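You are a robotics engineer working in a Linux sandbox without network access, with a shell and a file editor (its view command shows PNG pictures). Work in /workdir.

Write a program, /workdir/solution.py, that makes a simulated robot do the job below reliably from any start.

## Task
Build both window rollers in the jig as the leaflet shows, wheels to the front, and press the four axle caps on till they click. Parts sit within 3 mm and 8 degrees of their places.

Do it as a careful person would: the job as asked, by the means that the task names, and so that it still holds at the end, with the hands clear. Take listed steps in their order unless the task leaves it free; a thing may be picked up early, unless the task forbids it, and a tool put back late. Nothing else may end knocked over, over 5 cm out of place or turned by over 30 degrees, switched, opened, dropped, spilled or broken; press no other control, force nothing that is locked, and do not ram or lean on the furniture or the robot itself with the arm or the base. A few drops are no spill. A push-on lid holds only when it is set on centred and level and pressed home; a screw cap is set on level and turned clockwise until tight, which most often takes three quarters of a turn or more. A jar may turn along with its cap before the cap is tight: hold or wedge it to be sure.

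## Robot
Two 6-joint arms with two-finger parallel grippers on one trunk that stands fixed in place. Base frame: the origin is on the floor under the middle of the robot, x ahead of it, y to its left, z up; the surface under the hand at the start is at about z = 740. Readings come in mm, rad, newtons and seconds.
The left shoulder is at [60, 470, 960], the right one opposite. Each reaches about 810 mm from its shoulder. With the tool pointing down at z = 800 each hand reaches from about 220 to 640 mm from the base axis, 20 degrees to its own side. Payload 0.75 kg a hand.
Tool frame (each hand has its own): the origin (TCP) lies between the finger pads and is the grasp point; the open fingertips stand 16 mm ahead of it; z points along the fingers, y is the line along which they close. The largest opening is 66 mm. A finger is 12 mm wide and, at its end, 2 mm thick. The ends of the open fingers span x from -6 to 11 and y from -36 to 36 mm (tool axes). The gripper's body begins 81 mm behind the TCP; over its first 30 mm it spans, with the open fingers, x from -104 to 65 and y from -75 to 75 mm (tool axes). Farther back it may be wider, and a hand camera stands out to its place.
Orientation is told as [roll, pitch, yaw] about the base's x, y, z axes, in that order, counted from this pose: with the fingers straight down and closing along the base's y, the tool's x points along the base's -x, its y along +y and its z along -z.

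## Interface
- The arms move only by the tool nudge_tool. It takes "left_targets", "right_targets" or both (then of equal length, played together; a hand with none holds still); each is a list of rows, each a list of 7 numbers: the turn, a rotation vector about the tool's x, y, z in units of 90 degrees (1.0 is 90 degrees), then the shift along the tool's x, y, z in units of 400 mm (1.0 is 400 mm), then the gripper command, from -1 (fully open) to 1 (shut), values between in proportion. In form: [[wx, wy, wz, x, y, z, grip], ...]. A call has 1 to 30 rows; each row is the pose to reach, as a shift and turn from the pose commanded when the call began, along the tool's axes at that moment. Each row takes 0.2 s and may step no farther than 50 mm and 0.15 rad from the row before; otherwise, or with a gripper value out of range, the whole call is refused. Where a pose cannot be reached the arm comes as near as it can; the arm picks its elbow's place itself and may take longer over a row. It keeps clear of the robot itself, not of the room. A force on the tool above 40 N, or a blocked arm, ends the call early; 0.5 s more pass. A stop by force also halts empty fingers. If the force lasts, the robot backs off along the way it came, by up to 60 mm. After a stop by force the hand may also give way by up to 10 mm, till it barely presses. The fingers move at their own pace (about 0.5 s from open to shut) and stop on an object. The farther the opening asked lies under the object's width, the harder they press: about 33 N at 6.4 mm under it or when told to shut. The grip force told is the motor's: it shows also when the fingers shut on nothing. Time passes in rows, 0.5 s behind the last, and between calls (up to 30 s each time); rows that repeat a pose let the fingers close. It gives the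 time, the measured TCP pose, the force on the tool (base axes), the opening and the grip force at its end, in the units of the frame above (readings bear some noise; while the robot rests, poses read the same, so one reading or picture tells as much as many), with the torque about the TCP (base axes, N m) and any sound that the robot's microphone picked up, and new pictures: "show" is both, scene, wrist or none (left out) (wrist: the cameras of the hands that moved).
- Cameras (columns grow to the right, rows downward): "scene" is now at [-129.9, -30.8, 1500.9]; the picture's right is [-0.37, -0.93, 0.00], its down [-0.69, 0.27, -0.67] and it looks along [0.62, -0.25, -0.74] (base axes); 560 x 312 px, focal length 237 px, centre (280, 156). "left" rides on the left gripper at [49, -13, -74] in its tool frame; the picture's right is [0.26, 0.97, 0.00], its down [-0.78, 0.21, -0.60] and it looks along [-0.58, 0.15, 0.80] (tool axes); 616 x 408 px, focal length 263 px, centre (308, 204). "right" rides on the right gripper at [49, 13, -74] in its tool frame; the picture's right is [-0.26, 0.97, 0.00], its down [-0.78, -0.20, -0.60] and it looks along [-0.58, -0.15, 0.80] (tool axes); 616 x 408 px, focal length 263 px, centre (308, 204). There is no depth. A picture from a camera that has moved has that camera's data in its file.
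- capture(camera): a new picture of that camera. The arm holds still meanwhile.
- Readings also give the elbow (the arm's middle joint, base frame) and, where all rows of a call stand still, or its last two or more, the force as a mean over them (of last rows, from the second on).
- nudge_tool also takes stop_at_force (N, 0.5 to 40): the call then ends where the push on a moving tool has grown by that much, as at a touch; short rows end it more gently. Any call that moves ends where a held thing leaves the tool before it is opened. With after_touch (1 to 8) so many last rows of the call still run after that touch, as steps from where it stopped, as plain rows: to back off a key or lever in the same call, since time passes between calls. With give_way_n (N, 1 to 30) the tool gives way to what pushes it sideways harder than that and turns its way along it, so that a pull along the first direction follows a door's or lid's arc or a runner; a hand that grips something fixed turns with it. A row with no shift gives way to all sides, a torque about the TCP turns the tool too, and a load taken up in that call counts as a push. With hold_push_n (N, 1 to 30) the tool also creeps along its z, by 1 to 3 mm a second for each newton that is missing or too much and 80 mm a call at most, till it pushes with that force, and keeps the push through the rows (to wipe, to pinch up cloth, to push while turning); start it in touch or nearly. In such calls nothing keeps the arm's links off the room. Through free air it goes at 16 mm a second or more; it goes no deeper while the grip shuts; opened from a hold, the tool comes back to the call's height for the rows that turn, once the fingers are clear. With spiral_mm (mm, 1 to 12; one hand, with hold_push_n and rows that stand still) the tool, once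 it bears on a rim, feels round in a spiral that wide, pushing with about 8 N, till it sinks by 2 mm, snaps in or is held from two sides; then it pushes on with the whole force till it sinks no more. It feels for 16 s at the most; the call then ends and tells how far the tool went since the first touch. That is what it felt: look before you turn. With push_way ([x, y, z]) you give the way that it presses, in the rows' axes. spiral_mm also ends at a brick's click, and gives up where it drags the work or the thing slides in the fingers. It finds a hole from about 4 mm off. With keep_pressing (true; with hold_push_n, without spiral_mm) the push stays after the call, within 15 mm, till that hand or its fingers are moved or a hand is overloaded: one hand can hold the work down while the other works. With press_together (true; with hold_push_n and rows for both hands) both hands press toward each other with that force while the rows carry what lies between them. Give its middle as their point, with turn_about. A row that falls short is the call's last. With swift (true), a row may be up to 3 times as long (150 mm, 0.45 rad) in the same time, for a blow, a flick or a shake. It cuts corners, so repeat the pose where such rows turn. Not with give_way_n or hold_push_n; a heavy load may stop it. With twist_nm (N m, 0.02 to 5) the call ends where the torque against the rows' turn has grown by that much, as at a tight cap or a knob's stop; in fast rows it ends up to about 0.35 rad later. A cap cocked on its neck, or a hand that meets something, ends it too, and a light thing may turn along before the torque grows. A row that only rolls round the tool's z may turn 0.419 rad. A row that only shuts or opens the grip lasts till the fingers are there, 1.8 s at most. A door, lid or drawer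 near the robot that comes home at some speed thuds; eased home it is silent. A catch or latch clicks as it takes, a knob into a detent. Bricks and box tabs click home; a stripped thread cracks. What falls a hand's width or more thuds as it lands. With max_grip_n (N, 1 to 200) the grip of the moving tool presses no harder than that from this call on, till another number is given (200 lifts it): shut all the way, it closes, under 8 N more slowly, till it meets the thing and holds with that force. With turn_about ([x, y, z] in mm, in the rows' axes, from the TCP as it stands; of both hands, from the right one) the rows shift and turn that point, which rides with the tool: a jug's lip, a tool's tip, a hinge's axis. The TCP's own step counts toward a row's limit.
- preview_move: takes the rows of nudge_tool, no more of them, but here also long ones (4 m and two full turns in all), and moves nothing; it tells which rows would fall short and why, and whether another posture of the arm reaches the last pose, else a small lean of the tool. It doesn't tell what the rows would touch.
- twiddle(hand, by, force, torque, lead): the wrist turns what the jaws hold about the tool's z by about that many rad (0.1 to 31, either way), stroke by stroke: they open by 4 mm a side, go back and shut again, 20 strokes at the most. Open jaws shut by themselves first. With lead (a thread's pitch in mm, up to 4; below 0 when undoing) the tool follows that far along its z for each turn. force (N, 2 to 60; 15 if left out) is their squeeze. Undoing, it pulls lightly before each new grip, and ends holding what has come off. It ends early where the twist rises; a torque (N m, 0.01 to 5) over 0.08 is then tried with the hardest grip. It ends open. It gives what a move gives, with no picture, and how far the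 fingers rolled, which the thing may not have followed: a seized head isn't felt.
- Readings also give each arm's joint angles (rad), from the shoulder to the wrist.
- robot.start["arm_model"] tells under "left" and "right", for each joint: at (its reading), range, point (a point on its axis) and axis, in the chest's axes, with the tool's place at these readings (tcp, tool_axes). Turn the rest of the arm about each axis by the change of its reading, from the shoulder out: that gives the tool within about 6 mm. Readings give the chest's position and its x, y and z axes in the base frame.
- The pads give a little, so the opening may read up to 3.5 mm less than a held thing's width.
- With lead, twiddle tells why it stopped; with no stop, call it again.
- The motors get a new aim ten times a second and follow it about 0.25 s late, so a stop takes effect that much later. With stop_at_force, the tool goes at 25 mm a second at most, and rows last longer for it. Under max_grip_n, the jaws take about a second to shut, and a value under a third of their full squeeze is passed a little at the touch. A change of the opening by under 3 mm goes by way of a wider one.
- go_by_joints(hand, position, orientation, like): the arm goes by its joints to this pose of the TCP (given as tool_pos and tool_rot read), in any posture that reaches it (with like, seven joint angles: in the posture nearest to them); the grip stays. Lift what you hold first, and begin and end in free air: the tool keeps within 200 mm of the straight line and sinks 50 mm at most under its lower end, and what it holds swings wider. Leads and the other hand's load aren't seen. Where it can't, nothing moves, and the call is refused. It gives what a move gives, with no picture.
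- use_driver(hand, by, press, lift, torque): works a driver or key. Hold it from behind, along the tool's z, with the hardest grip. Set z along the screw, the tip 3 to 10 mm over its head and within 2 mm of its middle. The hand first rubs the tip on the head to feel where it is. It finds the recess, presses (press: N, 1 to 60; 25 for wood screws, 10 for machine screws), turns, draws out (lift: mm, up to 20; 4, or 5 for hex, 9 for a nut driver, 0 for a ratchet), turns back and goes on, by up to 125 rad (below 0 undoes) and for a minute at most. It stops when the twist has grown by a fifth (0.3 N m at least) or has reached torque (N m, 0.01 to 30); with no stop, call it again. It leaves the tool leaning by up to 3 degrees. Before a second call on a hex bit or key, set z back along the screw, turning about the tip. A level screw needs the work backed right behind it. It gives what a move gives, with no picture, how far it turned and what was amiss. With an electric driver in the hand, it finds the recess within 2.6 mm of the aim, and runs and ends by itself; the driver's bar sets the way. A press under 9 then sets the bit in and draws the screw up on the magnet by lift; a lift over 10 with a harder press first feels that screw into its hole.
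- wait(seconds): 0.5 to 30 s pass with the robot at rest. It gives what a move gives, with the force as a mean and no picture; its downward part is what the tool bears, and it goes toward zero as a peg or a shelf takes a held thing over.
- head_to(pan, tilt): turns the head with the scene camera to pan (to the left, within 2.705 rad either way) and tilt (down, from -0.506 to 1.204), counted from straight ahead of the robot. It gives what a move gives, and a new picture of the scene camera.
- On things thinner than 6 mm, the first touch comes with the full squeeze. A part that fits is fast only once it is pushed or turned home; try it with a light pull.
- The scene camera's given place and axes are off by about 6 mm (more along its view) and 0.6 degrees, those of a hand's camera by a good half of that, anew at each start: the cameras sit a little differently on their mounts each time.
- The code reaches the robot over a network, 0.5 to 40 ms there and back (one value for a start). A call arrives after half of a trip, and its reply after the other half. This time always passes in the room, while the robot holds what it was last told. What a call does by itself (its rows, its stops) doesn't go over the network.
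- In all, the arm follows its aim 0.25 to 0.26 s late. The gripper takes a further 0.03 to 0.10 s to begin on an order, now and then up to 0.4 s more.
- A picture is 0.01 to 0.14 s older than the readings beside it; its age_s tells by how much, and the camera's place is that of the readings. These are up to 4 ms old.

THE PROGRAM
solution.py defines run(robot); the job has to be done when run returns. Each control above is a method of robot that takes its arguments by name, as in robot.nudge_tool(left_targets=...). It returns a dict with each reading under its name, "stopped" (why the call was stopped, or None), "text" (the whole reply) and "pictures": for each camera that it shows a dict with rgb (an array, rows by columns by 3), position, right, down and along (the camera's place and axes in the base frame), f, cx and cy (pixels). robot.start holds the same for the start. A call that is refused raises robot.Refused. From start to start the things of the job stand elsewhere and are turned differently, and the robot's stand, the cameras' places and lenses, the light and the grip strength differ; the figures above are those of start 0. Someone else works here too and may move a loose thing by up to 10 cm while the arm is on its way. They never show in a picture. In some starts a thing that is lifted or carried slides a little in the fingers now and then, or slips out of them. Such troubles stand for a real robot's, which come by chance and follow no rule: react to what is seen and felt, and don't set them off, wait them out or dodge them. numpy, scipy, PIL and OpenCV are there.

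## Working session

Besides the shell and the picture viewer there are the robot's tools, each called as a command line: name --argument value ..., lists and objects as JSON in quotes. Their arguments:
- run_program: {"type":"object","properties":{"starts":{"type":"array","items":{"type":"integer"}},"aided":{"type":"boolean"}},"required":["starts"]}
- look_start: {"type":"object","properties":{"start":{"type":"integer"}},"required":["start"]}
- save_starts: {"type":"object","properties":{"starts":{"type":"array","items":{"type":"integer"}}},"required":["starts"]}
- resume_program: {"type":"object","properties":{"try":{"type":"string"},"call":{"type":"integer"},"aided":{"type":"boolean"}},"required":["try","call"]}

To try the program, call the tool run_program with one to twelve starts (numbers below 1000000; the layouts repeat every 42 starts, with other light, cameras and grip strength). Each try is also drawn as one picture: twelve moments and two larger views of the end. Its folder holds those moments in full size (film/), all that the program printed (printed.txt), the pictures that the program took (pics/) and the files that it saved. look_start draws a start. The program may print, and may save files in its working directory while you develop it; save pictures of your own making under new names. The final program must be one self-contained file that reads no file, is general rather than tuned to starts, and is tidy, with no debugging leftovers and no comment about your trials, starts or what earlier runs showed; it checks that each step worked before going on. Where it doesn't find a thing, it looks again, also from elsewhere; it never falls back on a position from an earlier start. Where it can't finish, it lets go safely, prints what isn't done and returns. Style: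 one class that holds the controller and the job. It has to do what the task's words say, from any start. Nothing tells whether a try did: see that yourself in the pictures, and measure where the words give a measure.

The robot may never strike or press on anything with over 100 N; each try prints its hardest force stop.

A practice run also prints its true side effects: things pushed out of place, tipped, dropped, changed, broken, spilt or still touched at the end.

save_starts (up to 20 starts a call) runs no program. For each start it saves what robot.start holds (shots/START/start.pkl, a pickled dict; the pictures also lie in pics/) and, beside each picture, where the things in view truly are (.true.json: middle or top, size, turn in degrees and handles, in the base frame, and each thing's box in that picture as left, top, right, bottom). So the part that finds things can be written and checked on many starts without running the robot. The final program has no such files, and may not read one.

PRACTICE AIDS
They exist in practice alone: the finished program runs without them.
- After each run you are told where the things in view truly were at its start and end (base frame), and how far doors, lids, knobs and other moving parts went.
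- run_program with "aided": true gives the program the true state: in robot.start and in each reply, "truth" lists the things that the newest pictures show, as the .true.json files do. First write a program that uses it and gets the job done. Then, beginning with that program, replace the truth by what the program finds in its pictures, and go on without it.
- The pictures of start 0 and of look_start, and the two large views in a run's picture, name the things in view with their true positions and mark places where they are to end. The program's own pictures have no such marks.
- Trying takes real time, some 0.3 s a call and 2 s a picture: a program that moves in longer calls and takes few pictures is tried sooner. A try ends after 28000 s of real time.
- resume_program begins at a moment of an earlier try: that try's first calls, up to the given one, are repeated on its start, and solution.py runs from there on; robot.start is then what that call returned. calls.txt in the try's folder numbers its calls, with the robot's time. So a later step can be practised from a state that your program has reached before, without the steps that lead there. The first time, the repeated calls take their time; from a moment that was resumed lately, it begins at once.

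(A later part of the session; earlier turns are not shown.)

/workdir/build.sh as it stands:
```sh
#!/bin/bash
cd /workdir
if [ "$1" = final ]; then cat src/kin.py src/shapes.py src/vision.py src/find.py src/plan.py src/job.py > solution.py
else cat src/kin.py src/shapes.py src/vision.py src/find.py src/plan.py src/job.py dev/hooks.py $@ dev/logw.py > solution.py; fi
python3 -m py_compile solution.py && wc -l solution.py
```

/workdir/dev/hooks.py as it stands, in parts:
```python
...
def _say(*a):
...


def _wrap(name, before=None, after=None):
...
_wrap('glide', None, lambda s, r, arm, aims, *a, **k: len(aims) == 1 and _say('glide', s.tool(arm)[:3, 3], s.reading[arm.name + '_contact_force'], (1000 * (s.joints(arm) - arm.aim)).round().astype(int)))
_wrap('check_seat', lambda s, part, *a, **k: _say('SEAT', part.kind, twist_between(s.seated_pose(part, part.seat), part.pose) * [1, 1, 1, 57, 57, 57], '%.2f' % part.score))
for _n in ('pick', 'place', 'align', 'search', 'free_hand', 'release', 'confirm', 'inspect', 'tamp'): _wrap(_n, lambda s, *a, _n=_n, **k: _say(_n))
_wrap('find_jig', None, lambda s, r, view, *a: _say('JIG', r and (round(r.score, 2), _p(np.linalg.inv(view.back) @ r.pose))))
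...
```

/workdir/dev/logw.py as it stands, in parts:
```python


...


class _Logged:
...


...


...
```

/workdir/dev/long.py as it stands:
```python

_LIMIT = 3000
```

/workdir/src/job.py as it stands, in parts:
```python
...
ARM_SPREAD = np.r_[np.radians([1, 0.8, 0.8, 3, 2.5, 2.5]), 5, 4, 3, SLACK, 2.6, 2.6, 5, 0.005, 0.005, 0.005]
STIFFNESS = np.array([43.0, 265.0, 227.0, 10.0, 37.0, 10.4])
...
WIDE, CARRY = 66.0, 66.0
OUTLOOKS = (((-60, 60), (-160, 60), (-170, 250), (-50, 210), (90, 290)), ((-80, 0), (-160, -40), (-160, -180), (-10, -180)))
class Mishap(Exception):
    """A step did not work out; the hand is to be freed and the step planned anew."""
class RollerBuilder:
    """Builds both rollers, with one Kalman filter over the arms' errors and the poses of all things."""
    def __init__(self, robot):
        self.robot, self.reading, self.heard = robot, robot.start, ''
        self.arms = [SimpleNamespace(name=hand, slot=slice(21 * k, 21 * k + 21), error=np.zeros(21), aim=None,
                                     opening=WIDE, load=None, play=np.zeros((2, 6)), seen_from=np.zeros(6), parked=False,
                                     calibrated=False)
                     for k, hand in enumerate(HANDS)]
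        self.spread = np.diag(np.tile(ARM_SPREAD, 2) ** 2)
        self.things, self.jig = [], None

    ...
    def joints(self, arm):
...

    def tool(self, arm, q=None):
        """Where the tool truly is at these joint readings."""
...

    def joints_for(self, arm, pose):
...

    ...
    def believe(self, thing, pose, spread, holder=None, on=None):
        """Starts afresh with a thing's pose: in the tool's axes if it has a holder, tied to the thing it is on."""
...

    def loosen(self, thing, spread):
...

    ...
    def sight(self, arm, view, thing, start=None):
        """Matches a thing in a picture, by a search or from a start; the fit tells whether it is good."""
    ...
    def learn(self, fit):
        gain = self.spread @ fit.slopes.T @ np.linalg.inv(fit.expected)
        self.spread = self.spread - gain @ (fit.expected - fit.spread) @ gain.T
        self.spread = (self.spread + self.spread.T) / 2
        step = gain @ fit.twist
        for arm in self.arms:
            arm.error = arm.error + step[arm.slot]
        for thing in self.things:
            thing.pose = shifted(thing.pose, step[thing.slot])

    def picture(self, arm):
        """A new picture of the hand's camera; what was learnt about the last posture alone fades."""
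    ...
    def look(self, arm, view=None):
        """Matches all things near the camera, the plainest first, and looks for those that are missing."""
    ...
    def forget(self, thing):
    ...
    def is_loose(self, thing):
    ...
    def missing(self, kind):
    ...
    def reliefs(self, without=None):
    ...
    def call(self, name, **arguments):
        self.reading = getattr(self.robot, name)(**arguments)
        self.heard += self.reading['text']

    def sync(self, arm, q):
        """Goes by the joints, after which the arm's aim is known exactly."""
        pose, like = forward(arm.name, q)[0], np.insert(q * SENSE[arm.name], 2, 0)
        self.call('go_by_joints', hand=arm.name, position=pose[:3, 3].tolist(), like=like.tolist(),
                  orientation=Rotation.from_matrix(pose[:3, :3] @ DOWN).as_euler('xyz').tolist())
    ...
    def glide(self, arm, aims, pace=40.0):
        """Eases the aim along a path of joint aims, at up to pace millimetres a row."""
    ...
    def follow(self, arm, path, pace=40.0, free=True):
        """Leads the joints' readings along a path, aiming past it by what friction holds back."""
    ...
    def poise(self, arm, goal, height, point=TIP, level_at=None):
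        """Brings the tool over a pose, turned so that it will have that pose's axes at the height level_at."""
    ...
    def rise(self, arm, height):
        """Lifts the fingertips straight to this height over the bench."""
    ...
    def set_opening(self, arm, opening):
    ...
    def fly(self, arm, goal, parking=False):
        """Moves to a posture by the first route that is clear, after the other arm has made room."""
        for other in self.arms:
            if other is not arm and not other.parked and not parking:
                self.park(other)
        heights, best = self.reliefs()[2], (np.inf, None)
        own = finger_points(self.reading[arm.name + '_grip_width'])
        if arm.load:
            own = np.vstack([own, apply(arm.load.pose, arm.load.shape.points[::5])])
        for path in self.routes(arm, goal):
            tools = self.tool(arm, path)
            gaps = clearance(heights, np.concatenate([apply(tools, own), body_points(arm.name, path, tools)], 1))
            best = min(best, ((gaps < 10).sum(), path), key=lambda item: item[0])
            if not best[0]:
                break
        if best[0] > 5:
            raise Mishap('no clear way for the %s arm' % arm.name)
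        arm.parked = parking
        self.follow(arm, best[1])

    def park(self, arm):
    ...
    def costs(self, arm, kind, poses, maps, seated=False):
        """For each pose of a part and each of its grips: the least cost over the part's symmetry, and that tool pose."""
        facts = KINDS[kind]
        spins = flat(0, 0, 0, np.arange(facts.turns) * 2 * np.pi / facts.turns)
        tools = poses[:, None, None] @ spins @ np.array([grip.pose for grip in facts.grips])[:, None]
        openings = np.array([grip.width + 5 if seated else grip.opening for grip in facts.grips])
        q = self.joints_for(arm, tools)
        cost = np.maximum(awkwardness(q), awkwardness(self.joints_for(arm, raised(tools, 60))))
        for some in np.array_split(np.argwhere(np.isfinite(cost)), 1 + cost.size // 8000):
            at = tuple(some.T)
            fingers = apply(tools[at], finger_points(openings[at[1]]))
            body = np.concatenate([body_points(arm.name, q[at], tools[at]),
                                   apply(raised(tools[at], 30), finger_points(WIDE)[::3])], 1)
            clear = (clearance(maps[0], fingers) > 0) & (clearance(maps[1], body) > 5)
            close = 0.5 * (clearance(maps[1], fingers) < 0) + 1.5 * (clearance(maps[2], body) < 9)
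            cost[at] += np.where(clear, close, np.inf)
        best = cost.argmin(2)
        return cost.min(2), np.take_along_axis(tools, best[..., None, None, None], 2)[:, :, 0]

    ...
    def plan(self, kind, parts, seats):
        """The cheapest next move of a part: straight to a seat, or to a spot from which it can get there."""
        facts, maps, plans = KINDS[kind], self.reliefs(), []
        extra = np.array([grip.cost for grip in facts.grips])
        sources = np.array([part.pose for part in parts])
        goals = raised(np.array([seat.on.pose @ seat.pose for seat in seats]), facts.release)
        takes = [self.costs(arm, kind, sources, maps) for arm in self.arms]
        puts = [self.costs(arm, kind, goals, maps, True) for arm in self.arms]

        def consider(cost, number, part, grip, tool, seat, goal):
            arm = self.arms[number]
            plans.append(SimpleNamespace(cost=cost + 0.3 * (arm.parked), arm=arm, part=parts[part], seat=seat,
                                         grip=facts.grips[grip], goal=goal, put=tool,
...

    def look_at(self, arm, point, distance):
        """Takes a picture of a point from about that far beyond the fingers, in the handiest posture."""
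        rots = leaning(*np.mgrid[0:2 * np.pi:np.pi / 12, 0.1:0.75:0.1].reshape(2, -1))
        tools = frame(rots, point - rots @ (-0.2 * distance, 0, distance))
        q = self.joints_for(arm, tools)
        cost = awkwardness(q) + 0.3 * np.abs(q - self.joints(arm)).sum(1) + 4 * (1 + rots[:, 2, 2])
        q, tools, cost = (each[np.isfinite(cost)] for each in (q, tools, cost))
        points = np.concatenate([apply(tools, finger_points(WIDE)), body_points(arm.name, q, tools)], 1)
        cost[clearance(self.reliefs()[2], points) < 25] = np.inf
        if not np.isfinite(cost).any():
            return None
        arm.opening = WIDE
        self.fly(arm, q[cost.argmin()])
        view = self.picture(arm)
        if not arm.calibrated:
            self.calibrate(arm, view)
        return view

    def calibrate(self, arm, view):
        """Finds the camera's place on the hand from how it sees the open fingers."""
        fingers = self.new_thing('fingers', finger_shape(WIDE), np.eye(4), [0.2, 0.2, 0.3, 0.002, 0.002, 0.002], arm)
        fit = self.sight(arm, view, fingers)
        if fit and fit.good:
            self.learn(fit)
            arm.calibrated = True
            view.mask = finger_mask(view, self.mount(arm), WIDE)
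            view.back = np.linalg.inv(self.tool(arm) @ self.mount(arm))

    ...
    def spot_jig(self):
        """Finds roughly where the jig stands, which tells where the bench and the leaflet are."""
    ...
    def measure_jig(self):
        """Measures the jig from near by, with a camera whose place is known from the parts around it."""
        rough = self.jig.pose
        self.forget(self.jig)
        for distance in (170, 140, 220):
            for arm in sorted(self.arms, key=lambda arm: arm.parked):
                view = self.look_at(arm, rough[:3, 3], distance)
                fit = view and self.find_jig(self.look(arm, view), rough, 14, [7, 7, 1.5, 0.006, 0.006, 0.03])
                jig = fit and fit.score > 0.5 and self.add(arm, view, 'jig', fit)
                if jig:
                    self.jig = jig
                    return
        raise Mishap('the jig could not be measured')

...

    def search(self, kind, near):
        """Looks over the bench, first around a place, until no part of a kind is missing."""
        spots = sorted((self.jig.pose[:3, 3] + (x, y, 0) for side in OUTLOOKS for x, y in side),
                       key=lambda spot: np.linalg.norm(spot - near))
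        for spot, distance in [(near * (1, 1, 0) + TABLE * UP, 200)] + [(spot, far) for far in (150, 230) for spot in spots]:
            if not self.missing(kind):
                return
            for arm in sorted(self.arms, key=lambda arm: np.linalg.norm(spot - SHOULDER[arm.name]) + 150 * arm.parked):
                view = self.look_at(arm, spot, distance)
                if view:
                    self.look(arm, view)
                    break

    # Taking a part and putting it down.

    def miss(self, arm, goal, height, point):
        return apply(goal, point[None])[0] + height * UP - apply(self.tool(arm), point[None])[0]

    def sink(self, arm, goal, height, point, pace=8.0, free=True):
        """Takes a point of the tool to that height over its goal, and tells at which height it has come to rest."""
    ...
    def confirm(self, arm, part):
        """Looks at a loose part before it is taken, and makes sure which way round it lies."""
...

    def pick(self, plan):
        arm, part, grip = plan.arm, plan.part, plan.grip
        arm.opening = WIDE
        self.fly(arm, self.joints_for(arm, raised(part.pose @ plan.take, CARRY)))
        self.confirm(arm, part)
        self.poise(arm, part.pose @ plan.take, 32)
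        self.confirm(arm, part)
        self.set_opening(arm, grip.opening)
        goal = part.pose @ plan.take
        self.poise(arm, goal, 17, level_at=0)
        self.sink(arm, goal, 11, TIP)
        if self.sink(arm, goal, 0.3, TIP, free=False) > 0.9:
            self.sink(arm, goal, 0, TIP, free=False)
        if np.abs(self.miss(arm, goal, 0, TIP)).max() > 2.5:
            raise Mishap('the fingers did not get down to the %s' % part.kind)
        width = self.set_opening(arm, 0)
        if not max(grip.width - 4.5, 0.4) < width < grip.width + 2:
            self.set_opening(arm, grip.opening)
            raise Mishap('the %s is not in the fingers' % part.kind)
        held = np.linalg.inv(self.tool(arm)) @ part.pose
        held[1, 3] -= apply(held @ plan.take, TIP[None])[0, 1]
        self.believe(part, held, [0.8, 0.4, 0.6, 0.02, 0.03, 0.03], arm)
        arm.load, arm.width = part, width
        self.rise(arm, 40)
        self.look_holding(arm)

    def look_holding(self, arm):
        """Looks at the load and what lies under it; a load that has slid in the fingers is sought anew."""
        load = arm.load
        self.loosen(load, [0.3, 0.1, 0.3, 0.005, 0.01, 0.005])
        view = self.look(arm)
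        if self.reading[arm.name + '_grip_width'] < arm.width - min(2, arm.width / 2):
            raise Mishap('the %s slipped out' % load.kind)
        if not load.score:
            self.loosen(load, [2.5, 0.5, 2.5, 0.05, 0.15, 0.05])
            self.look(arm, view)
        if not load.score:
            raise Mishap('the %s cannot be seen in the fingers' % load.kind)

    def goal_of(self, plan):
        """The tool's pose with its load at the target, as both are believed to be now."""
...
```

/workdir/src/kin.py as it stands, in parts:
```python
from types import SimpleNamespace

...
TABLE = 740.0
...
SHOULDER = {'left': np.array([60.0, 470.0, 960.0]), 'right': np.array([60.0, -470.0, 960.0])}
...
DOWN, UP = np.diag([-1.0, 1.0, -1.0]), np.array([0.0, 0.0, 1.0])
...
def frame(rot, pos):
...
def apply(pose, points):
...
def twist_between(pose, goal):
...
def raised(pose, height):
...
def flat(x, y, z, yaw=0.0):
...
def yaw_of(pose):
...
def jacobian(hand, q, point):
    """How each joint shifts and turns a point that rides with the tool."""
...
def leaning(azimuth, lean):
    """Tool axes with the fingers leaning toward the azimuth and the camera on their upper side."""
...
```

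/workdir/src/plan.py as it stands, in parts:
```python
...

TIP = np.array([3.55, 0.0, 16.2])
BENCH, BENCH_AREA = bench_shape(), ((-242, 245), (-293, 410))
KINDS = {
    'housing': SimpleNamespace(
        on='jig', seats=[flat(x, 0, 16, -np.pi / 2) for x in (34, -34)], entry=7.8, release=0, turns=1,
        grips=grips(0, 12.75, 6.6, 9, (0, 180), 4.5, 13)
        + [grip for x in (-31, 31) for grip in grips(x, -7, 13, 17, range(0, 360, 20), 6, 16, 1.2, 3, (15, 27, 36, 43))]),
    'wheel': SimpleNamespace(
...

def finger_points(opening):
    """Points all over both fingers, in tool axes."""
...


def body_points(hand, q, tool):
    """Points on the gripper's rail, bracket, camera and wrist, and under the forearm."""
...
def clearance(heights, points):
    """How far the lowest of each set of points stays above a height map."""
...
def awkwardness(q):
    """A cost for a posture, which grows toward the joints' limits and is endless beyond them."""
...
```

```bash
cd /workdir; python3 - <<'E'
s=open('src/job.py').read()
head=s[:s.index('    def pick(self')]
tail='''    def pick(self, plan):
        arm, part, grip = plan.arm, plan.part, plan.grip
        arm.opening = WIDE
        self.fly(arm, self.joints_for(arm, raised(part.pose @ plan.take, CARRY)))
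        self.confirm(arm, part)
        self.poise(arm, part.pose @ plan.take, 32)
        self.confirm(arm, part)
        self.set_opening(arm, grip.opening)
        goal = part.pose @ plan.take
        self.poise(arm, goal, 17, level_at=0)
        self.sink(arm, goal, 11, TIP)
        for height in (0.3, 0, 0):
            if self.sink(arm, goal, height, TIP, free=False) < 0.9:
                break
        if (np.abs(self.miss(arm, goal, 0, TIP)) > (3.5, 3.5, 2.5)).any():
            raise Mishap('the fingers did not get down to the %s' % part.kind)
        width = self.set_opening(arm, 0)
        if not max(grip.width - 4.5, 0.4) < width < grip.width + 2:
            raise Mishap('the %s is not in the fingers' % part.kind)
        held = np.linalg.inv(self.tool(arm)) @ part.pose
        held[1, 3] -= apply(held @ plan.take, TIP[None])[0, 1]
        self.believe(part, held, [0.8, 0.4, 0.6, 0.02, 0.03, 0.03], arm)
        arm.load, arm.width, arm.source = part, width, goal
        self.rise(arm, 40 + part_height(goal))
        self.look_holding(arm)

    def holds(self, arm):
        return self.reading[arm.name + '_grip_width'] > arm.width - min(4, arm.width / 2)

    def look_holding(self, arm):
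        """Looks at the load and what lies under it; a load that has slid in the fingers is sought anew."""
        load = arm.load
        self.loosen(load, [0.3, 0.1, 0.3, 0.005, 0.01, 0.005])
        view = self.look(arm)
        if not self.holds(arm):
            raise Mishap('the %s slipped out' % load.kind)
        if not load.score:
            self.loosen(load, [2.5, 0.5, 2.5, 0.05, 0.15, 0.05])
            self.look(arm, view)
        if not load.score:
            raise Mishap('the %s cannot be seen in the fingers' % load.kind)

    def goal_of(self, plan):
        """The tool's pose with its load at the target, as both are believed to be now."""
        target, held = plan.seat.on.pose @ plan.seat.pose if plan.seat else plan.goal, plan.part.pose
        step = 2 * np.pi / KINDS[plan.part.kind].turns
        spin = step * np.round(yaw_of(np.linalg.inv(target) @ plan.put @ held) / step)
        return target @ flat(0, 0, 0, spin) @ np.linalg.inv(held)

    def align(self, plan, entry):
        """Brings the load to just over its entry, by sight."""
        arm, part = plan.arm, plan.part
        for attempt in range(4):
            self.poise(arm, self.goal_of(plan), entry + 11, part.pose[:3, 3], entry)
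            self.look_holding(arm)
            gap = twist_between(self.tool(arm), self.goal_of(plan))
            if np.linalg.norm(gap[3:]) < max(0.6 / part.shape.radius, 0.016):
                break
        self.lower(plan, entry + 6.5, True)
        self.look_holding(arm)
        self.lower(plan, entry + 2.5, True)

    def lower(self, plan, height, free=False):
        return self.sink(plan.arm, self.goal_of(plan), height, plan.part.pose[:3, 3], 4, free)

    def press(self, arm, point, clicks):
        """Presses straight down with a point of the tool, harder and harder, until there have been so many clicks."""
        q, rest = self.joints(arm), arm.aim
        give = -jacobian(arm.name, q + arm.error[:6], apply(self.tool(arm), point[None])[0])[2] / 1000 / STIFFNESS
        for force in (4, 7, 10, 13, 16, 20):
            if self.clicks < clicks:
                self.glide(arm, [rest + force * give], 6)
        self.glide(arm, [0.65 * rest + 0.35 * arm.aim], 15)
        return self.clicks >= clicks

    def insert(self, plan):
        """Lowers the load from over its entry into its seat, and tells whether it got there."""
        facts, clicks = KINDS[plan.part.kind], self.clicks + 1
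        if self.lower(plan, max(facts.entry - 5.5, facts.release - 2)) > facts.entry - 1.2:
            return False
        if plan.part.kind == 'cap':
            return self.press(plan.arm, plan.part.pose[:3, 3], clicks)
        return any(self.lower(plan, facts.release - 1.5) < facts.release + 2.3 for attempt in range(2))

    def release(self, plan):
        arm, part = plan.arm, plan.part
        part.pose, part.seat, arm.load = self.tool(arm) @ part.pose, plan.seat, None
        if plan.seat:
            self.believe(part, self.seated_pose(part), [0.7, 0.7, 2.5, 0.04, 0.04, 0.02], on=plan.seat.on)
        else:
            self.believe(part, flat(*part.pose[:2, 3], TABLE, yaw_of(part.pose)), [1.5, 1.5, 0.1, 0.001, 0.001, 0.03])
        self.set_opening(arm, plan.grip.width + 5)
        self.rise(arm, CARRY)
        self.set_opening(arm, WIDE)
        self.look(arm)

    def seated_pose(self, part):
        step, target = 2 * np.pi / KINDS[part.kind].turns, part.seat.on.pose @ part.seat.pose
        return target @ flat(0, 0, 0, step * np.round(yaw_of(np.linalg.inv(target) @ part.pose) / step))

    def place(self, plan):
        arm, part = plan.arm, plan.part
        self.rise(arm, CARRY)
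        self.fly(arm, self.joints_for(arm, raised(plan.put, min(CARRY, CARRY + 8 - tip_height(plan.put)))))
        self.look_holding(arm)
        if not plan.seat:
            self.poise(arm, self.goal_of(plan), 12, part.pose[:3, 3], 0)
            self.lower(plan, 1)
            self.lower(plan, -2)
            return self.release(plan)
        for attempt in range(4):
            self.align(plan, KINDS[part.kind].entry)
            if self.insert(plan) and self.holds(arm):
                self.release(plan)
                return self.check_seat(arm, part)
        raise Mishap('the %s does not go in' % part.kind)

    def sits(self, part):
        gap = np.abs(twist_between(self.seated_pose(part), part.pose))
        return part.score and (gap < (2, 2, 2.5 + 15 / part.shape.radius, 0.08, 0.08, 0.1)).all()

    def check_seat(self, arm, part):
        """Makes sure that a part sits, from elsewhere too if need be; one that is seen not to is to be taken anew."""
        for distance in (70, 110):
            view = not self.sits(part) and self.look_at(arm, self.seated_pose(part)[:3, 3], distance)
            if view:
                self.loosen(part, [2, 2, 4, 0.08, 0.08, 0.04])
                self.look(arm, view)
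        if part.score and not self.sits(part):
            part.seat = None
            raise Mishap('the %s does not sit right' % part.kind)
        pose = part.pose if part.score else self.seated_pose(part)
        pose = flat(*pose[:2, 3], self.seated_pose(part)[2, 3], yaw_of(pose))
        self.believe(part, pose, [0.3, 0.3, 0.1, 0.001, 0.001, 0.005], on=part.seat.on)

    def tamp(self, cap):
        """Presses on a cap from above with the shut fingertips."""
        top = np.array([[0, 0, cap.shape.height]])
        for arm in sorted(self.arms, key=lambda arm: arm.parked):
            q = self.handiest(arm, HEEL, apply(cap.pose, top)[0] + 30 * UP, 10)
            if q is not None:
                self.fly(arm, q)
                self.look(arm)
                self.set_opening(arm, 0)
                rot = self.tool(arm)[:3, :3]
                for height in (10, 4, -1):
                    self.sink(arm, frame(rot, apply(cap.pose, top)[0] - rot @ HEEL), height, HEEL, 4, height > 0)
                self.press(arm, HEEL, self.clicks + 1)
                self.rise(arm, CARRY + 10)
                return self.set_opening(arm, WIDE)

    # The job.

    def free_hand(self, arm):
        """After a mishap: puts a load back where it was taken, and gets the hand up and open."""
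        load, arm.load = arm.load, None
        if load:
            self.forget(load)
            if self.holds(arm):
                self.rise(arm, CARRY + 12)
                self.fly(arm, self.joints_for(arm, raised(arm.source, CARRY)))
                self.poise(arm, arm.source, 12, level_at=0)
                self.sink(arm, arm.source, 0, TIP, 4, False)
        self.set_opening(arm, self.reading[arm.name + '_grip_width'] + 6)
        self.rise(arm, CARRY + 12)
        self.set_opening(arm, WIDE)
        self.sync(arm, self.joints(arm))

    def attempt(self, step, *arguments):
        """Takes a step with free hands, and tells whether it worked."""
        try:
            for arm in self.arms:
                if self.troubled and not arm.parked:
                    self.free_hand(arm)
            self.troubled = False
            step(*arguments)
        except Mishap as mishap:
            print('That did not work:', mishap)
            self.troubled, self.mishaps = True, self.mishaps + 1
        return not self.troubled

    def move_part(self, kind, seats):
        """Takes one part of a kind to one of these seats, or to a better place for that."""
        self.search(kind)
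        parts = [thing for thing in self.things if thing.kind == kind and self.is_loose(thing)]
        if not parts:
            raise Mishap('no %s was found' % kind)
        plan = self.plan(kind, [part for part in parts if part.pose[2, 3] > TABLE + 8] or parts, seats)
        self.pick(plan)
        self.place(plan)

    def fill(self, kind):
        """One step of the leaflet: a part of this kind goes to each of its seats. Tells how many stay empty."""
        facts, self.mishaps = KINDS[kind], 0
        seats = [SimpleNamespace(on=thing, pose=pose) for thing in self.things if thing.kind == facts.on for pose in facts.seats]
        for attempt in range(4 * len(seats) + 8):
            if seats and self.mishaps < 10:
                self.attempt(self.move_part, kind, seats)
            seats = [seat for seat in seats if not any(thing.seat is seat for thing in self.things)]
        return len(seats)

    def assemble(self):
        """Follows the leaflet as far as it can, and tells what is not done."""
        if not any(self.attempt(self.survey) for attempt in range(3)):
            return 'the jig was not found, so nothing is built'
        for kind in KINDS:
            empty = self.fill(kind)
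            if empty:
                return '%d of the %ss, and all that comes after them in the leaflet' % (empty, kind)
        for cap in 2 * [thing for thing in self.things[::-1] if thing.kind == 'cap']:
            if self.clicks < 4:
                self.attempt(self.tamp, cap)
        return '%d of the caps did not click' % (4 - self.clicks) if self.clicks < 4 else None

    def build(self):
        undone = self.assemble()
        for arm in self.arms:
            any(self.attempt(self.park, arm) for attempt in range(3))
        print('Not done: ' + undone if undone else 'Both rollers are built.')


def run(robot):
    RollerBuilder(robot).build()
'''
tail=tail.replace("self.rise(arm, 40 + part_height(goal))","self.rise(arm, max(40, tip_height(goal) + 25))")
s=head+tail
s=s.replace("""        self.robot, self.reading, self.heard = robot, robot.start, ''
""","""        self.robot, self.reading, self.chance = robot, robot.start, np.random.default_rng(0)
        self.clicks, self.mishaps, self.troubled = 0, 0, False
""")
s=s.replace("""        self.reading = getattr(self.robot, name)(**arguments)
        self.heard += self.reading['text']
""","""        try:
            self.reading = getattr(self.robot, name)(**arguments)
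        except self.robot.Refused as refusal:
            raise Mishap(str(refusal)) from refusal
        for sounds in re.findall('heard:.*', self.reading['text']):
            self.clicks += sounds.count('snap') - sounds.count('pop')
""")
old=s[s.index('    def look_at'):s.index('    def calibrate')]
new='''    def handiest(self, arm, own, point, margin):
        """The best posture that brings a point of the tool to a place and keeps clear by a margin, if there is one."""
        rots = leaning(*np.mgrid[0:2 * np.pi:np.pi / 12, 0.1:0.75:0.1].reshape(2, -1))
        tools = frame(rots, point - rots @ own)
        q = self.joints_for(arm, tools)
        cost = awkwardness(q) + 0.3 * np.abs(q - self.joints(arm)).sum(1) + 4 * (1 + rots[:, 2, 2])
        q, tools, cost = (each[np.isfinite(cost)] for each in (q, tools, cost))
        points = np.concatenate([apply(tools, finger_points(WIDE)), body_points(arm.name, q, tools)], 1)
        cost[clearance(self.reliefs()[2], points) < margin] = np.inf
        return q[cost.argmin()] if np.isfinite(cost).any() else None

    def look_at(self, arm, point, distance):
        """Takes a picture of a point from about that far beyond the fingers, if the arm can."""
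        q = self.handiest(arm, (-0.2 * distance, 0, distance), point, 20)
        if q is None:
            return None
        arm.opening = WIDE
        self.fly(arm, q)
        view = self.picture(arm)
        if not arm.calibrated:
            self.calibrate(arm, view)
        return view

'''
s=s.replace(old,new)
old=s[s.index('    def search'):s.index('    # Taking a part')]
new='''    def search(self, kind):
        """Looks over the bench, first under the hand, until no part of a kind is missing."""
        near = self.tool(min(self.arms, key=lambda arm: arm.parked))[:3, 3] * (1, 1, 0) + TABLE * UP
        spots = sorted((self.jig.pose[:3, 3] + (x, y, 0) for side in OUTLOOKS for x, y in side),
                       key=lambda spot: np.linalg.norm(spot - near))
        for spot, distance in [(near, 180)] + [(spot, far) for far in (150, 230) for spot in spots]:
            if not self.missing(kind):
                return
            for arm in sorted(self.arms, key=lambda arm: np.linalg.norm(spot - SHOULDER[arm.name]) + 150 * arm.parked):
                view = self.look_at(arm, spot, distance)
                if view:
                    self.look(arm, view)
                    break

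'''
s=s.replace(old,new)
s=s.replace("""        extra = np.array([grip.cost for grip in facts.grips])
""","""        extra = np.array([grip.cost + self.chance.uniform(0, 0.5 * self.mishaps) for grip in facts.grips])
""")
s=s.replace("awkwardness(self.joints_for(arm, raised(tools, 60)))","awkwardness(self.joints_for(arm, raised(tools, CARRY)))")
s=s.replace("""        for other in self.arms:
            if other is not arm and not other.parked and not parking:""","""        if not np.isfinite(goal).all():
            raise Mishap('the %s arm cannot reach' % arm.name)
        for other in self.arms:
            if other is not arm and not other.parked and not parking:""")
s=s.replace("""        for arm in self.arms:
            self.sync(arm, self.joints(arm))
        self.spot_jig()""","""        self.spread, self.things, self.jig = np.diag(np.tile(ARM_SPREAD, 2) ** 2), [], None
        for arm in self.arms:
            arm.error, arm.calibrated = np.zeros(21), False
            self.sync(arm, self.joints(arm))
        self.spot_jig()""")
s=s.replace("""        rough = self.jig.pose
        self.forget(self.jig)
""","""        rough = self.jig.pose
""")
open('src/job.py','w').write(s)
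s=open('src/kin.py').read()
s=s.replace("from types import","import re\nfrom types import")
open('src/kin.py','w').write(s)
s=open('src/plan.py').read()
s=s.replace("TIP = np.array([3.55, 0.0, 16.2])","TIP, HEEL = np.array([3.55, 0.0, 16.2]), np.array([-0.5, 0.0, 16.2])")
s=s.replace('''def finger_points''','''def tip_height(tool):
    return apply(tool, TIP[None])[0, 2] - TABLE


def finger_points''')
open('src/plan.py','w').write(s)
s=open('dev/hooks.py').read()
s=s.replace("_wrap('check_seat', lambda s, part, *a, **k: _say('SEAT', part.kind, twist_between(s.seated_pose(part, part.seat), part.pose)","_wrap('sits', lambda s, part, *a, **k: _say('SEAT', part.kind, twist_between(s.seated_pose(part), part.pose)")
s=s.replace("'inspect', 'tamp')","'insert', 'tamp')")
open('dev/hooks.py','w').write(s)
E
sed -n '/def confirm/,/def pick/p' src/job.py; ./build.sh dev/long.py
```

```text
    def confirm(self, arm, part):
        """Looks at a loose part before it is taken, and makes sure which way round it lies."""
        view = self.look(arm)
        fit = best_way_round(view, part.kind, view.back @ part.pose, 1.0)
        if not part.score or not fit or abs(yaw_of(np.linalg.inv(view.back @ part.pose) @ fit.pose)) > 1:
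            self.forget(part)
            self.discover(arm, view, [part.kind])
            raise Mishap('a %s is not where it was seen' % part.kind)

    def pick(self, plan):
1460 solution.py
```

```bash
cd /workdir; python3 - <<'E'
s=open('src/job.py').read()
s=s.replace("""            gap = twist_between(self.tool(arm), self.goal_of(plan))
""","""            goal = raised(self.goal_of(plan), entry)
            gap = twist_between(self.tool(arm, np.r_[self.joints_for(arm, goal)[:3], self.joints(arm)[3:]]), goal)
""").replace("max(0.6 / part.shape.radius, 0.016)","max(0.6 / part.shape.radius, 0.012)")
s=s.replace("""        arm.parked = parking
        self.follow(arm, best[1])
""","""        arm.parked = False
        self.follow(arm, best[1])
        arm.parked = parking
""")
open('src/job.py','w').write(s)
E
sed -i 's/3000/4500/' dev/long.py; ./build.sh dev/long.py; python3 -m pyflakes solution.py 2>/dev/null | head
```

```text
1462 solution.py
```

run_program --starts '[2,7,11,13,26,1]'

```text
start 2: the program ran to its end; ended at 1321 s after 671 calls; force stops 0; side effects: none; picture: runs/017_start2/film.png
truly, at the start (base frame, mm): roller housing middle [438.0, 23.0, 753.0], turned 161.0 degrees; red spacer middle [382.0, -111.0, 745.0], turned -147.0 degrees; gold cover plate middle [422.0, -50.0, 749.0], turned 169.0 degrees; nylon wheel middle [538.0, 257.0, 745.0], turned 71.0 degrees; nylon wheel middle [474.0, 122.0, 745.0], turned -147.0 degrees; roller housing middle [570.0, 167.0, 753.0], turned -118.0 degrees; red spacer middle [420.0, 116.0, 745.0], turned 59.0 degrees; gold cover plate middle [601.0, -183.0, 749.0], turned -147.0 degrees; nylon wheel middle [485.0, 184.0, 745.0], turned 91.0 degrees; nylon wheel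 middle [417.0, 208.0, 745.0], turned 20.0 degrees; black axle cap middle [522.0, -168.0, 746.0], turned -6.0 degrees; black axle cap middle [448.0, -121.0, 746.0], turned 156.0 degrees; black axle cap middle [466.0, -168.0, 746.0], turned 122.0 degrees; black axle cap middle [385.0, -191.0, 746.0], turned 66.0 degrees; clear filter housing middle [540.0, 354.0, 802.0], turned 90.0 degrees; swan neck spout middle [400.0, 427.0, 810.0], turned -90.0 degrees
truly, at the end (base frame, mm): roller housing middle [550.0, -5.0, 769.0], turned -90.0 degrees; gold cover plate middle [551.0, -5.0, 780.0], turned -90.0 degrees; nylon wheel middle [611.0, -35.0, 765.0], turned -71.0 degrees; nylon wheel middle [612.0, 27.0, 765.0], turned -65.0 degrees; roller housing middle [618.0, -4.0, 769.0], turned -90.0 degrees; gold cover plate middle [618.0, -4.0, 780.0], turned -90.0 degrees; nylon wheel middle [544.0, -36.0, 765.0], turned 166.0 degrees; nylon wheel middle [543.0, 26.0, 765.0], turned 138.0 degrees; black axle cap middle [611.0, 27.0, 780.0], turned 21.0 degrees; black axle cap middle [611.0, -35.0, 780.0], turned 80.0 degrees; black axle cap middle [543.0, 26.0, 780.0], turned -136.0 degrees; black axle cap middle [544.0, -36.0, 780.0], turned -146.0 degrees; swan neck spout middle [400.0, 427.0, 810.0], turned -90.0 degrees; clear filter housing middle [488.0, 439.0, 802.0], turned 90.0 degrees; grey inlet elbow middle [413.0, 567.0, 755.0], turned -75.0 degrees; clear filter housing middle [540.0, 354.0, 802.0], turned 90.0 degrees
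That did not work: a housing is not where it was seen
That did not work: the spacer is not in the fingers
That did not work: a spacer is not where it was seen
That did not work: the right arm was stopped: stopped in row 7 (right hand): the held thing left the tool; the commanded pose is now the measured one
That did not work: the spacer is not in the fingers
That did not work: a spacer is not where it was seen
That did not work: the right arm was stopped: out of reach
That did not work: the fingers did not get down to the cap
Both rollers are built.

start 7: the program ran to its end; ended at 1024 s after 513 calls; force stops 0; side effects: none; picture: runs/017_start7/film.png
truly, at the start (base frame, mm): roller housing middle [530.0, 146.0, 753.0], turned 48.0 degrees; red spacer middle [521.0, -292.0, 745.0], turned 14.0 degrees; gold cover plate middle [394.0, -141.0, 749.0], turned 174.0 degrees; nylon wheel middle [419.0, 203.0, 745.0], turned 112.0 degrees; nylon wheel middle [414.0, 146.0, 745.0], turned 80.0 degrees; roller housing middle [385.0, 42.0, 753.0], turned -2.0 degrees; red spacer middle [511.0, -180.0, 745.0], turned 88.0 degrees; gold cover plate middle [376.0, -54.0, 749.0], turned 4.0 degrees; nylon wheel middle [351.0, 201.0, 745.0], turned 174.0 degrees; nylon wheel middle [354.0, 150.0, 745.0], turned 117.0 degrees; black axle cap middle [435.0, -197.0, 746.0], turned 102.0 degrees; black axle cap middle [472.0, -249.0, 746.0], turned 128.0 degrees; black axle cap middle [438.0, -311.0, 746.0], turned -109.0 degrees; black axle cap middle [325.0, -286.0, 746.0], turned 86.0 degrees; clear filter housing middle [490.0, 304.0, 802.0], turned 90.0 degrees; swan neck spout middle [350.0, 377.0, 810.0], turned -90.0 degrees
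truly, at the end (base frame, mm): roller housing middle [569.0, -55.0, 769.0], turned -90.0 degrees; red spacer middle [498.0, -54.0, 765.0], turned 90.0 degrees; gold cover plate middle [568.0, -55.0, 780.0], turned -90.0 degrees; nylon wheel middle [494.0, -23.0, 765.0], turned -97.0 degrees; nylon wheel middle [562.0, -86.0, 765.0], turned 18.0 degrees; roller housing middle [501.0, -54.0, 769.0], turned -90.0 degrees; red spacer middle [565.0, -55.0, 765.0], turned 90.0 degrees; gold cover plate middle [501.0, -54.0, 780.0], turned -90.0 degrees; nylon wheel middle [562.0, -24.0, 765.0], turned -5.0 degrees; nylon wheel middle [494.0, -85.0, 765.0], turned -77.0 degrees; black axle cap middle [494.0, -85.0, 780.0], turned -105.0 degrees; black axle cap middle [494.0, -23.0, 780.0], turned -64.0 degrees; black axle cap middle [562.0, -86.0, 780.0], turned 55.0 degrees; swan neck spout middle [350.0, 377.0, 810.0], turned -90.0 degrees; clear filter housing middle [438.0, 389.0, 802.0], turned 90.0 degrees; grey inlet elbow middle [363.0, 517.0, 755.0], turned -75.0 degrees
That did not work: the fingers did not get down to the housing
That did not work: the right arm was stopped: stopped in row 9 (right hand): the held thing left the tool; the commanded pose is now the measured one
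Both rollers are built.

start 11: the program ran to its end; ended at 990 s after 506 calls; force stops 0; side effects: none; picture: runs/017_start11/film.png
truly, at the start (base frame, mm): roller housing middle [426.0, 167.0, 753.0], turned -88.0 degrees; red spacer middle [342.0, -118.0, 745.0], turned 134.0 degrees; gold cover plate middle [513.0, -198.0, 749.0], turned -91.0 degrees; nylon wheel middle [480.0, 222.0, 745.0], turned 66.0 degrees; nylon wheel middle [366.0, 185.0, 745.0], turned 90.0 degrees; roller housing middle [360.0, 72.0, 753.0], turned 102.0 degrees; red spacer middle [300.0, -254.0, 745.0], turned -125.0 degrees; gold cover plate middle [436.0, -205.0, 749.0], turned 95.0 degrees; nylon wheel middle [377.0, 304.0, 745.0], turned 109.0 degrees; nylon wheel middle [286.0, 64.0, 745.0], turned 97.0 degrees; black axle cap middle [285.0, -50.0, 746.0], turned 85.0 degrees; black axle cap middle [281.0, -154.0, 746.0], turned 96.0 degrees; black axle cap middle [347.0, -191.0, 746.0], turned 91.0 degrees; black axle cap middle [290.0, -116.0, 746.0], turned 57.0 degrees; clear filter housing middle [440.0, 354.0, 802.0], turned 90.0 degrees; clear filter housing middle [388.0, 439.0, 802.0], turned 90.0 degrees
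truly, at the end (base frame, mm): roller housing middle [519.0, -5.0, 769.0], turned -90.0 degrees; red spacer middle [447.0, -5.0, 765.0], turned 90.0 degrees; gold cover plate middle [519.0, -4.0, 780.0], turned -90.0 degrees; nylon wheel middle [444.0, 26.0, 765.0], turned -129.0 degrees; roller housing middle [451.0, -5.0, 769.0], turned -90.0 degrees; gold cover plate middle [451.0, -5.0, 780.0], turned -90.0 degrees; nylon wheel middle [512.0, -36.0, 765.0], turned -68.0 degrees; nylon wheel middle [443.0, -36.0, 765.0], turned -98.0 degrees; black axle cap middle [512.0, -36.0, 780.0], turned -79.0 degrees; black axle cap middle [444.0, 26.0, 780.0], turned -45.0 degrees; black axle cap middle [512.0, 26.0, 780.0], turned -153.0 degrees; clear filter housing middle [388.0, 439.0, 802.0], turned 90.0 degrees; swan neck spout middle [300.0, 427.0, 810.0], turned -90.0 degrees; clear filter housing middle [440.0, 354.0, 802.0], turned 90.0 degrees; grey inlet elbow middle [313.0, 567.0, 755.0], turned -75.0 degrees; clear filter housing middle [515.0, 422.0, 802.0], turned 90.0 degrees
That did not work: a housing is not where it was seen
That did not work: the right arm was stopped: stopped in row 7 (right hand): the held thing left the tool; the commanded pose is now the measured one
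That did not work: a cap is not where it was seen
Both rollers are built.

start 13: the program ran to its end; ended at 891 s after 429 calls; force stops 0; side effects: none; picture: runs/017_start13/film.png
truly, at the start (base frame, mm): roller housing middle [433.0, -79.0, 753.0], turned 40.0 degrees; red spacer middle [443.0, -190.0, 745.0], turned -97.0 degrees; gold cover plate middle [610.0, -326.0, 749.0], turned 87.0 degrees; nylon wheel middle [502.0, 192.0, 745.0], turned 104.0 degrees; nylon wheel middle [451.0, 22.0, 745.0], turned 77.0 degrees; roller housing middle [579.0, 93.0, 753.0], turned 146.0 degrees; red spacer middle [475.0, 124.0, 745.0], turned 23.0 degrees; gold cover plate middle [515.0, -259.0, 749.0], turned 91.0 degrees; nylon wheel middle [413.0, 150.0, 745.0], turned 78.0 degrees; nylon wheel middle [377.0, 40.0, 745.0], turned 168.0 degrees; black axle cap middle [371.0, -177.0, 746.0], turned 64.0 degrees; black axle cap middle [447.0, -247.0, 746.0], turned 100.0 degrees; black axle cap middle [463.0, -285.0, 746.0], turned 113.0 degrees; black axle cap middle [465.0, -320.0, 746.0], turned -170.0 degrees; clear filter housing middle [540.0, 255.0, 802.0], turned 90.0 degrees; swan neck spout middle [400.0, 327.0, 810.0], turned -90.0 degrees
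truly, at the end (base frame, mm): roller housing middle [552.0, -104.0, 769.0], turned -90.0 degrees; red spacer middle [549.0, -105.0, 765.0], turned 89.0 degrees; gold cover plate middle [610.0, -326.0, 749.0], turned 87.0 degrees; nylon wheel middle [545.0, -73.0, 765.0], turned 106.0 degrees; roller housing middle [614.0, -104.0, 771.0], turned -88.0 degrees; red spacer middle [611.0, -104.0, 768.0], turned 92.0 degrees; gold cover plate middle [515.0, -259.0, 749.0], turned 91.0 degrees; nylon wheel middle [545.0, -136.0, 765.0], turned 154.0 degrees; black axle cap middle [371.0, -177.0, 746.0], turned 64.0 degrees; black axle cap middle [447.0, -247.0, 746.0], turned 100.0 degrees; black axle cap middle [465.0, -320.0, 746.0], turned -170.0 degrees; swan neck spout middle [400.0, 327.0, 810.0], turned -90.0 degrees; grey inlet elbow middle [413.0, 467.0, 755.0], turned -75.0 degrees; clear filter housing middle [488.0, 340.0, 802.0], turned 90.0 degrees; orange sealing ring middle [411.0, 581.0, 743.0], turned 90.0 degrees; red flow knob middle [486.0, 450.0, 750.0], turned -90.0 degrees
That did not work: the fingers did not get down to the wheel
That did not work: the spacer does not sit right
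That did not work: the fingers did not get down to the spacer
That did not work: the spacer is not in the fingers
That did not work: the fingers did not get down to the spacer
That did not work: the fingers did not get down to the spacer
That did not work: no way to take a spacer
That did not work: no way to take a spacer
That did not work: no way to take a spacer
That did not work: no way to take a spacer
That did not work: no way to take a spacer
Not done: 1 of the spacers, and all that comes after them in the leaflet

start 26: the program ran to its end; ended at 1012 s after 511 calls; force stops 0; side effects: none; picture: runs/017_start26/film.png
truly, at the start (base frame, mm): roller housing middle [590.0, 55.0, 753.0], turned -86.0 degrees; red spacer middle [398.0, -176.0, 745.0], turned -92.0 degrees; gold cover plate middle [545.0, -312.0, 749.0], turned -68.0 degrees; nylon wheel middle [351.0, -1.0, 745.0], turned 50.0 degrees; nylon wheel middle [527.0, 98.0, 745.0], turned 90.0 degrees; roller housing middle [608.0, 172.0, 753.0], turned 155.0 degrees; red spacer middle [466.0, 84.0, 745.0], turned 40.0 degrees; gold cover plate middle [317.0, -319.0, 749.0], turned -100.0 degrees; nylon wheel middle [445.0, 147.0, 745.0], turned 71.0 degrees; nylon wheel middle [339.0, -65.0, 745.0], turned 104.0 degrees; black axle cap middle [358.0, -203.0, 746.0], turned 84.0 degrees; black axle cap middle [431.0, -307.0, 746.0], turned 64.0 degrees; black axle cap middle [473.0, -228.0, 746.0], turned 55.0 degrees; black axle cap middle [404.0, -359.0, 746.0], turned 128.0 degrees; clear filter housing middle [490.0, 255.0, 802.0], turned 90.0 degrees; swan neck spout middle [350.0, 327.0, 810.0], turned -90.0 degrees
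truly, at the end (base frame, mm): roller housing middle [502.0, -104.0, 769.0], turned -90.0 degrees; gold cover plate middle [502.0, -103.0, 780.0], turned -90.0 degrees; nylon wheel middle [562.0, -73.0, 765.0], turned 166.0 degrees; roller housing middle [570.0, -104.0, 769.0], turned -90.0 degrees; gold cover plate middle [570.0, -104.0, 780.0], turned -90.0 degrees; nylon wheel middle [495.0, -73.0, 765.0], turned -19.0 degrees; black axle cap middle [563.0, -135.0, 780.0], turned -82.0 degrees; swan neck spout middle [350.0, 327.0, 810.0], turned -90.0 degrees; grey inlet elbow middle [363.0, 467.0, 755.0], turned -75.0 degrees; clear filter housing middle [438.0, 340.0, 802.0], turned 90.0 degrees; red flow knob middle [436.0, 450.0, 750.0], turned -90.0 degrees; orange sealing ring middle [361.0, 581.0, 743.0], turned 90.0 degrees; clear filter housing middle [490.0, 255.0, 802.0], turned 90.0 degrees; water filter base middle [545.0, 510.0, 767.0], turned -90.0 degrees; orange sealing ring middle [361.0, 673.0, 743.0], turned 90.0 degrees; clear filter housing middle [565.0, 323.0, 802.0], turned 90.0 degrees
That did not work: the fingers did not get down to the cap
Both rollers are built.

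start 1: the program ran to its end; ended at 535 s after 269 calls; force stops 0; side effects: none; picture: runs/017_start1/film.png
truly, at the start (base frame, mm): roller housing middle [485.0, 194.0, 753.0], turned 96.0 degrees; red spacer middle [673.0, 309.0, 745.0], turned 75.0 degrees; gold cover plate middle [526.0, -192.0, 749.0], turned 65.0 degrees; nylon wheel middle [423.0, 334.0, 745.0], turned 101.0 degrees; nylon wheel middle [346.0, 134.0, 745.0], turned 86.0 degrees; roller housing middle [341.0, 23.0, 753.0], turned -80.0 degrees; red spacer middle [262.0, 306.0, 745.0], turned 109.0 degrees; gold cover plate middle [435.0, -97.0, 749.0], turned 91.0 degrees; nylon wheel middle [428.0, 232.0, 745.0], turned 84.0 degrees; nylon wheel middle [346.0, 204.0, 745.0], turned 126.0 degrees; black axle cap middle [282.0, -39.0, 746.0], turned -122.0 degrees; black axle cap middle [301.0, -73.0, 746.0], turned 75.0 degrees; black axle cap middle [379.0, -217.0, 746.0], turned 82.0 degrees; black axle cap middle [317.0, -155.0, 746.0], turned 89.0 degrees; clear filter housing middle [440.0, 405.0, 802.0], turned 90.0 degrees; clear filter housing middle [388.0, 490.0, 802.0], turned 90.0 degrees
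truly, at the end (base frame, mm): roller housing middle [451.0, 46.0, 769.0], turned -90.0 degrees; gold cover plate middle [526.0, -192.0, 749.0], turned 65.0 degrees; nylon wheel middle [512.0, 15.0, 765.0], turned -3.0 degrees; nylon wheel middle [444.0, 77.0, 765.0], turned -40.0 degrees; roller housing middle [519.0, 46.0, 769.0], turned -90.0 degrees; red spacer middle [515.0, 46.0, 765.0], turned -90.0 degrees; gold cover plate middle [435.0, -97.0, 749.0], turned 91.0 degrees; nylon wheel middle [444.0, 15.0, 765.0], turned -95.0 degrees; nylon wheel middle [512.0, 77.0, 765.0], turned -13.0 degrees; clear filter housing middle [388.0, 490.0, 802.0], turned 90.0 degrees; swan neck spout middle [300.0, 477.0, 810.0], turned -90.0 degrees; clear filter housing middle [440.0, 405.0, 802.0], turned 90.0 degrees; clear filter housing middle [515.0, 473.0, 802.0], turned 90.0 degrees; grey inlet elbow middle [313.0, 617.0, 755.0], turned -75.0 degrees; water filter base middle [495.0, 660.0, 767.0], turned -90.0 degrees; orange sealing ring middle [311.0, 731.0, 743.0], turned 90.0 degrees
truly, parts that move: light switch rocker turns from -7 (shut) to 7 (open) degrees: 7 at the start, 7 to 7 on the way, 7 at the end
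That did not work: no clear way for the left arm
That did not work: no clear way for the left arm
That did not work: no clear way for the left arm
That did not work: no clear way for the left arm
That did not work: no clear way for the left arm
That did not work: no clear way for the left arm
That did not work: no clear way for the left arm
That did not work: no clear way for the left arm
That did not work: no clear way for the left arm
That did not work: no clear way for the left arm
Not done: 1 of the spacers, and all that comes after them in the leaflet
```

```bash
cd /workdir; grep -E "PLAN|SEAT|MISHAP|TEXT|LOCATE|lower to -|JIG" runs/017_start13/trace.txt | cut -c1-190 | head -50
```

```text
   6   JIG (np.float64(0.52), array([580.4, -98.5, 737.6,   1.5]))
  27   JIG (np.float64(0.68), array([ 585.1, -105.6,  742. ,   -0.4]))
  27 PLAN housing right grip w6 az160 lean15 cost 1.2 [432.6 -79.2 740.   39.5] -> [ 550.8 -105.4  756.   -90.4] seat clock 66.9 cpu 25
  50   lower to -1.5 got 0.7 [-10.4, -8.1, 5.4]
  54  SEAT housing [ 0.86  0.29  0.69  1.35 -0.7  -0.09] 0.74
  54  SEAT housing [ 0.86  0.29  0.69  1.35 -0.7  -0.09] 0.74
  54  SEAT housing [ 0.86  0.29  0.69  1.35 -0.7  -0.09] 0.74
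  54 PLAN housing left grip w6 az-140 lean27 cost 4.5 [580.1  91.8 740.  145.5] -> [419.8 -89.6 740.   59.7] HOP clock 123.3 cpu 35
  78  lower to -2.0 got 1.0 [6.1, -7.8, 5.9]
  82 PLAN housing right grip w6 az80 lean27 cost 1.7 [419.6 -91.3 740.   59.4] -> [ 619.4 -106.   755.9  -90.3] seat clock 190.1 cpu 42
  95   LOCATE lost
 106   lower to -1.5 got -0.6 [-4.2, -3.5, 3.3]
 110  SEAT housing [-0.41  0.08  1.36  0.88  0.08  0.01] 0.71
 110  SEAT housing [-0.41  0.08  1.36  0.88  0.08  0.01] 0.71
 110  SEAT housing [-0.41  0.08  1.36  0.88  0.08  0.01] 0.71
 110 PLAN wheel right grip w30 az0 lean15 cost 0.0 [378.7  40.1 740.    0. ] -> [ 545.  -135.9  770.9  -90.4] seat clock 251.7 cpu 52
 119  MISHAP pick the fingers did not get down to the wheel
 123 PLAN wheel right grip w30 az0 lean25 cost 0.2 [452.7  21.4 740.   -0. ] -> [545.4 -73.8 770.9 -90.3] seat clock 277.0 cpu 54
 156  SEAT wheel [-0.24  0.2  -0.39  1.12  0.   -0.  ] 0.77
 156  SEAT wheel [-0.24  0.2  -0.39  1.12  0.   -0.  ] 0.77
 156  SEAT wheel [-0.24  0.2  -0.39  1.12  0.   -0.  ] 0.77
 156 PLAN wheel right grip w30 az0 lean25 cost 0.3 [378.7  40.1 740.    0. ] -> [ 545.  -135.9  770.9  -90.4] seat clock 344.8 cpu 65
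 183  SEAT wheel [-1.04  0.04  0.2  -0.22  1.46 -0.  ] 0.81
 183  SEAT wheel [-1.04  0.04  0.2  -0.22  1.46 -0.  ] 0.81
 183  SEAT wheel [-1.04  0.04  0.2  -0.22  1.46 -0.  ] 0.81
 183 PLAN wheel right grip w30 az0 lean43 cost 1.8 [415.2 149.9 740.   -0. ] -> [612.3 -75.1 771.  -90.3] seat clock 399.6 cpu 72
 212  SEAT wheel [-0.13 -0.24 -0.37  0.29 -3.23  0.  ] 0.83
 212  SEAT wheel [-0.13 -0.24 -0.37  0.29 -3.23  0.  ] 0.83
 212  SEAT wheel [-0.13 -0.24 -0.37  0.29 -3.23  0.  ] 0.83
 212 PLAN wheel left grip w30 az0 lean25 cost 2.0 [504.7 191.1 740.    0. ] -> [451.1   0.3 740.1  -0.3] HOP clock 465.3 cpu 81
 232  lower to -2.0 got -0.2 [-4.4, 5.9, 4.0]
 236 PLAN wheel right grip w30 az0 lean25 cost 0.6 [ 452.     0.5  740.  -150. ] -> [ 612.1 -137.1  771.   -90.3] seat clock 522.0 cpu 87
 262  SEAT wheel [-0.27 -0.19 -0.62 -2.78 -1.04  0.02] 0.70
 262  SEAT wheel [-0.27 -0.19 -0.62 -2.78 -1.04  0.02] 0.70
 262  SEAT wheel [-0.27 -0.19 -0.62 -2.78 -1.04  0.02] 0.70
 266 PLAN spacer right grip w25 az90 lean15 cost 0.0 [ 443.4 -191.   740.    82.6] -> [ 548.9 -104.9  766.5  -90.4] seat clock 588.2 cpu 103
 278   LOCATE lost
 293  SEAT spacer [ 0.16 -0.64  1.31 -0.03  0.77 -0.73] 0.85
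 293  SEAT spacer [ 0.16 -0.64  1.31 -0.03  0.77 -0.73] 0.85
 293  SEAT spacer [ 0.16 -0.64  1.31 -0.03  0.77 -0.73] 0.85
 293 PLAN spacer left grip w25 az90 lean15 cost 2.1 [ 476.7  123.4  740.  -156.5] -> [451.3  60.3 740.1 119.8] HOP clock 643.4 cpu 110
 310   LOCATE lost
 313  lower to -2.0 got -1.1 [-0.3, 0.8, 2.8]
 317 PLAN spacer right grip w25 az90 lean25 cost 0.9 [451.5  60.2 740.  -59.6] -> [ 615.8 -106.2  766.5  -90.3] seat clock 692.8 cpu 113
 343  SEAT spacer [-1.61  1.15  9.39  0.65 -1.05  1.22] 0.66
 345  SEAT spacer [-4.3   0.33 14.78  1.32 10.36  1.5 ] 0.61
 347  SEAT spacer [-5.65  0.46  7.73 -0.22  9.45  2.34] 0.80
 347  MISHAP place the spacer does not sit right
 350 PLAN spacer right grip w25 az90 lean39 cost 1.5 [ 610.3 -105.8  768.1  -87.9] -> [ 615.9 -106.3  766.4  -90.2] seat clock 753.2 cpu 120
 360  MISHAP pick the fingers did not get down to the spacer
```

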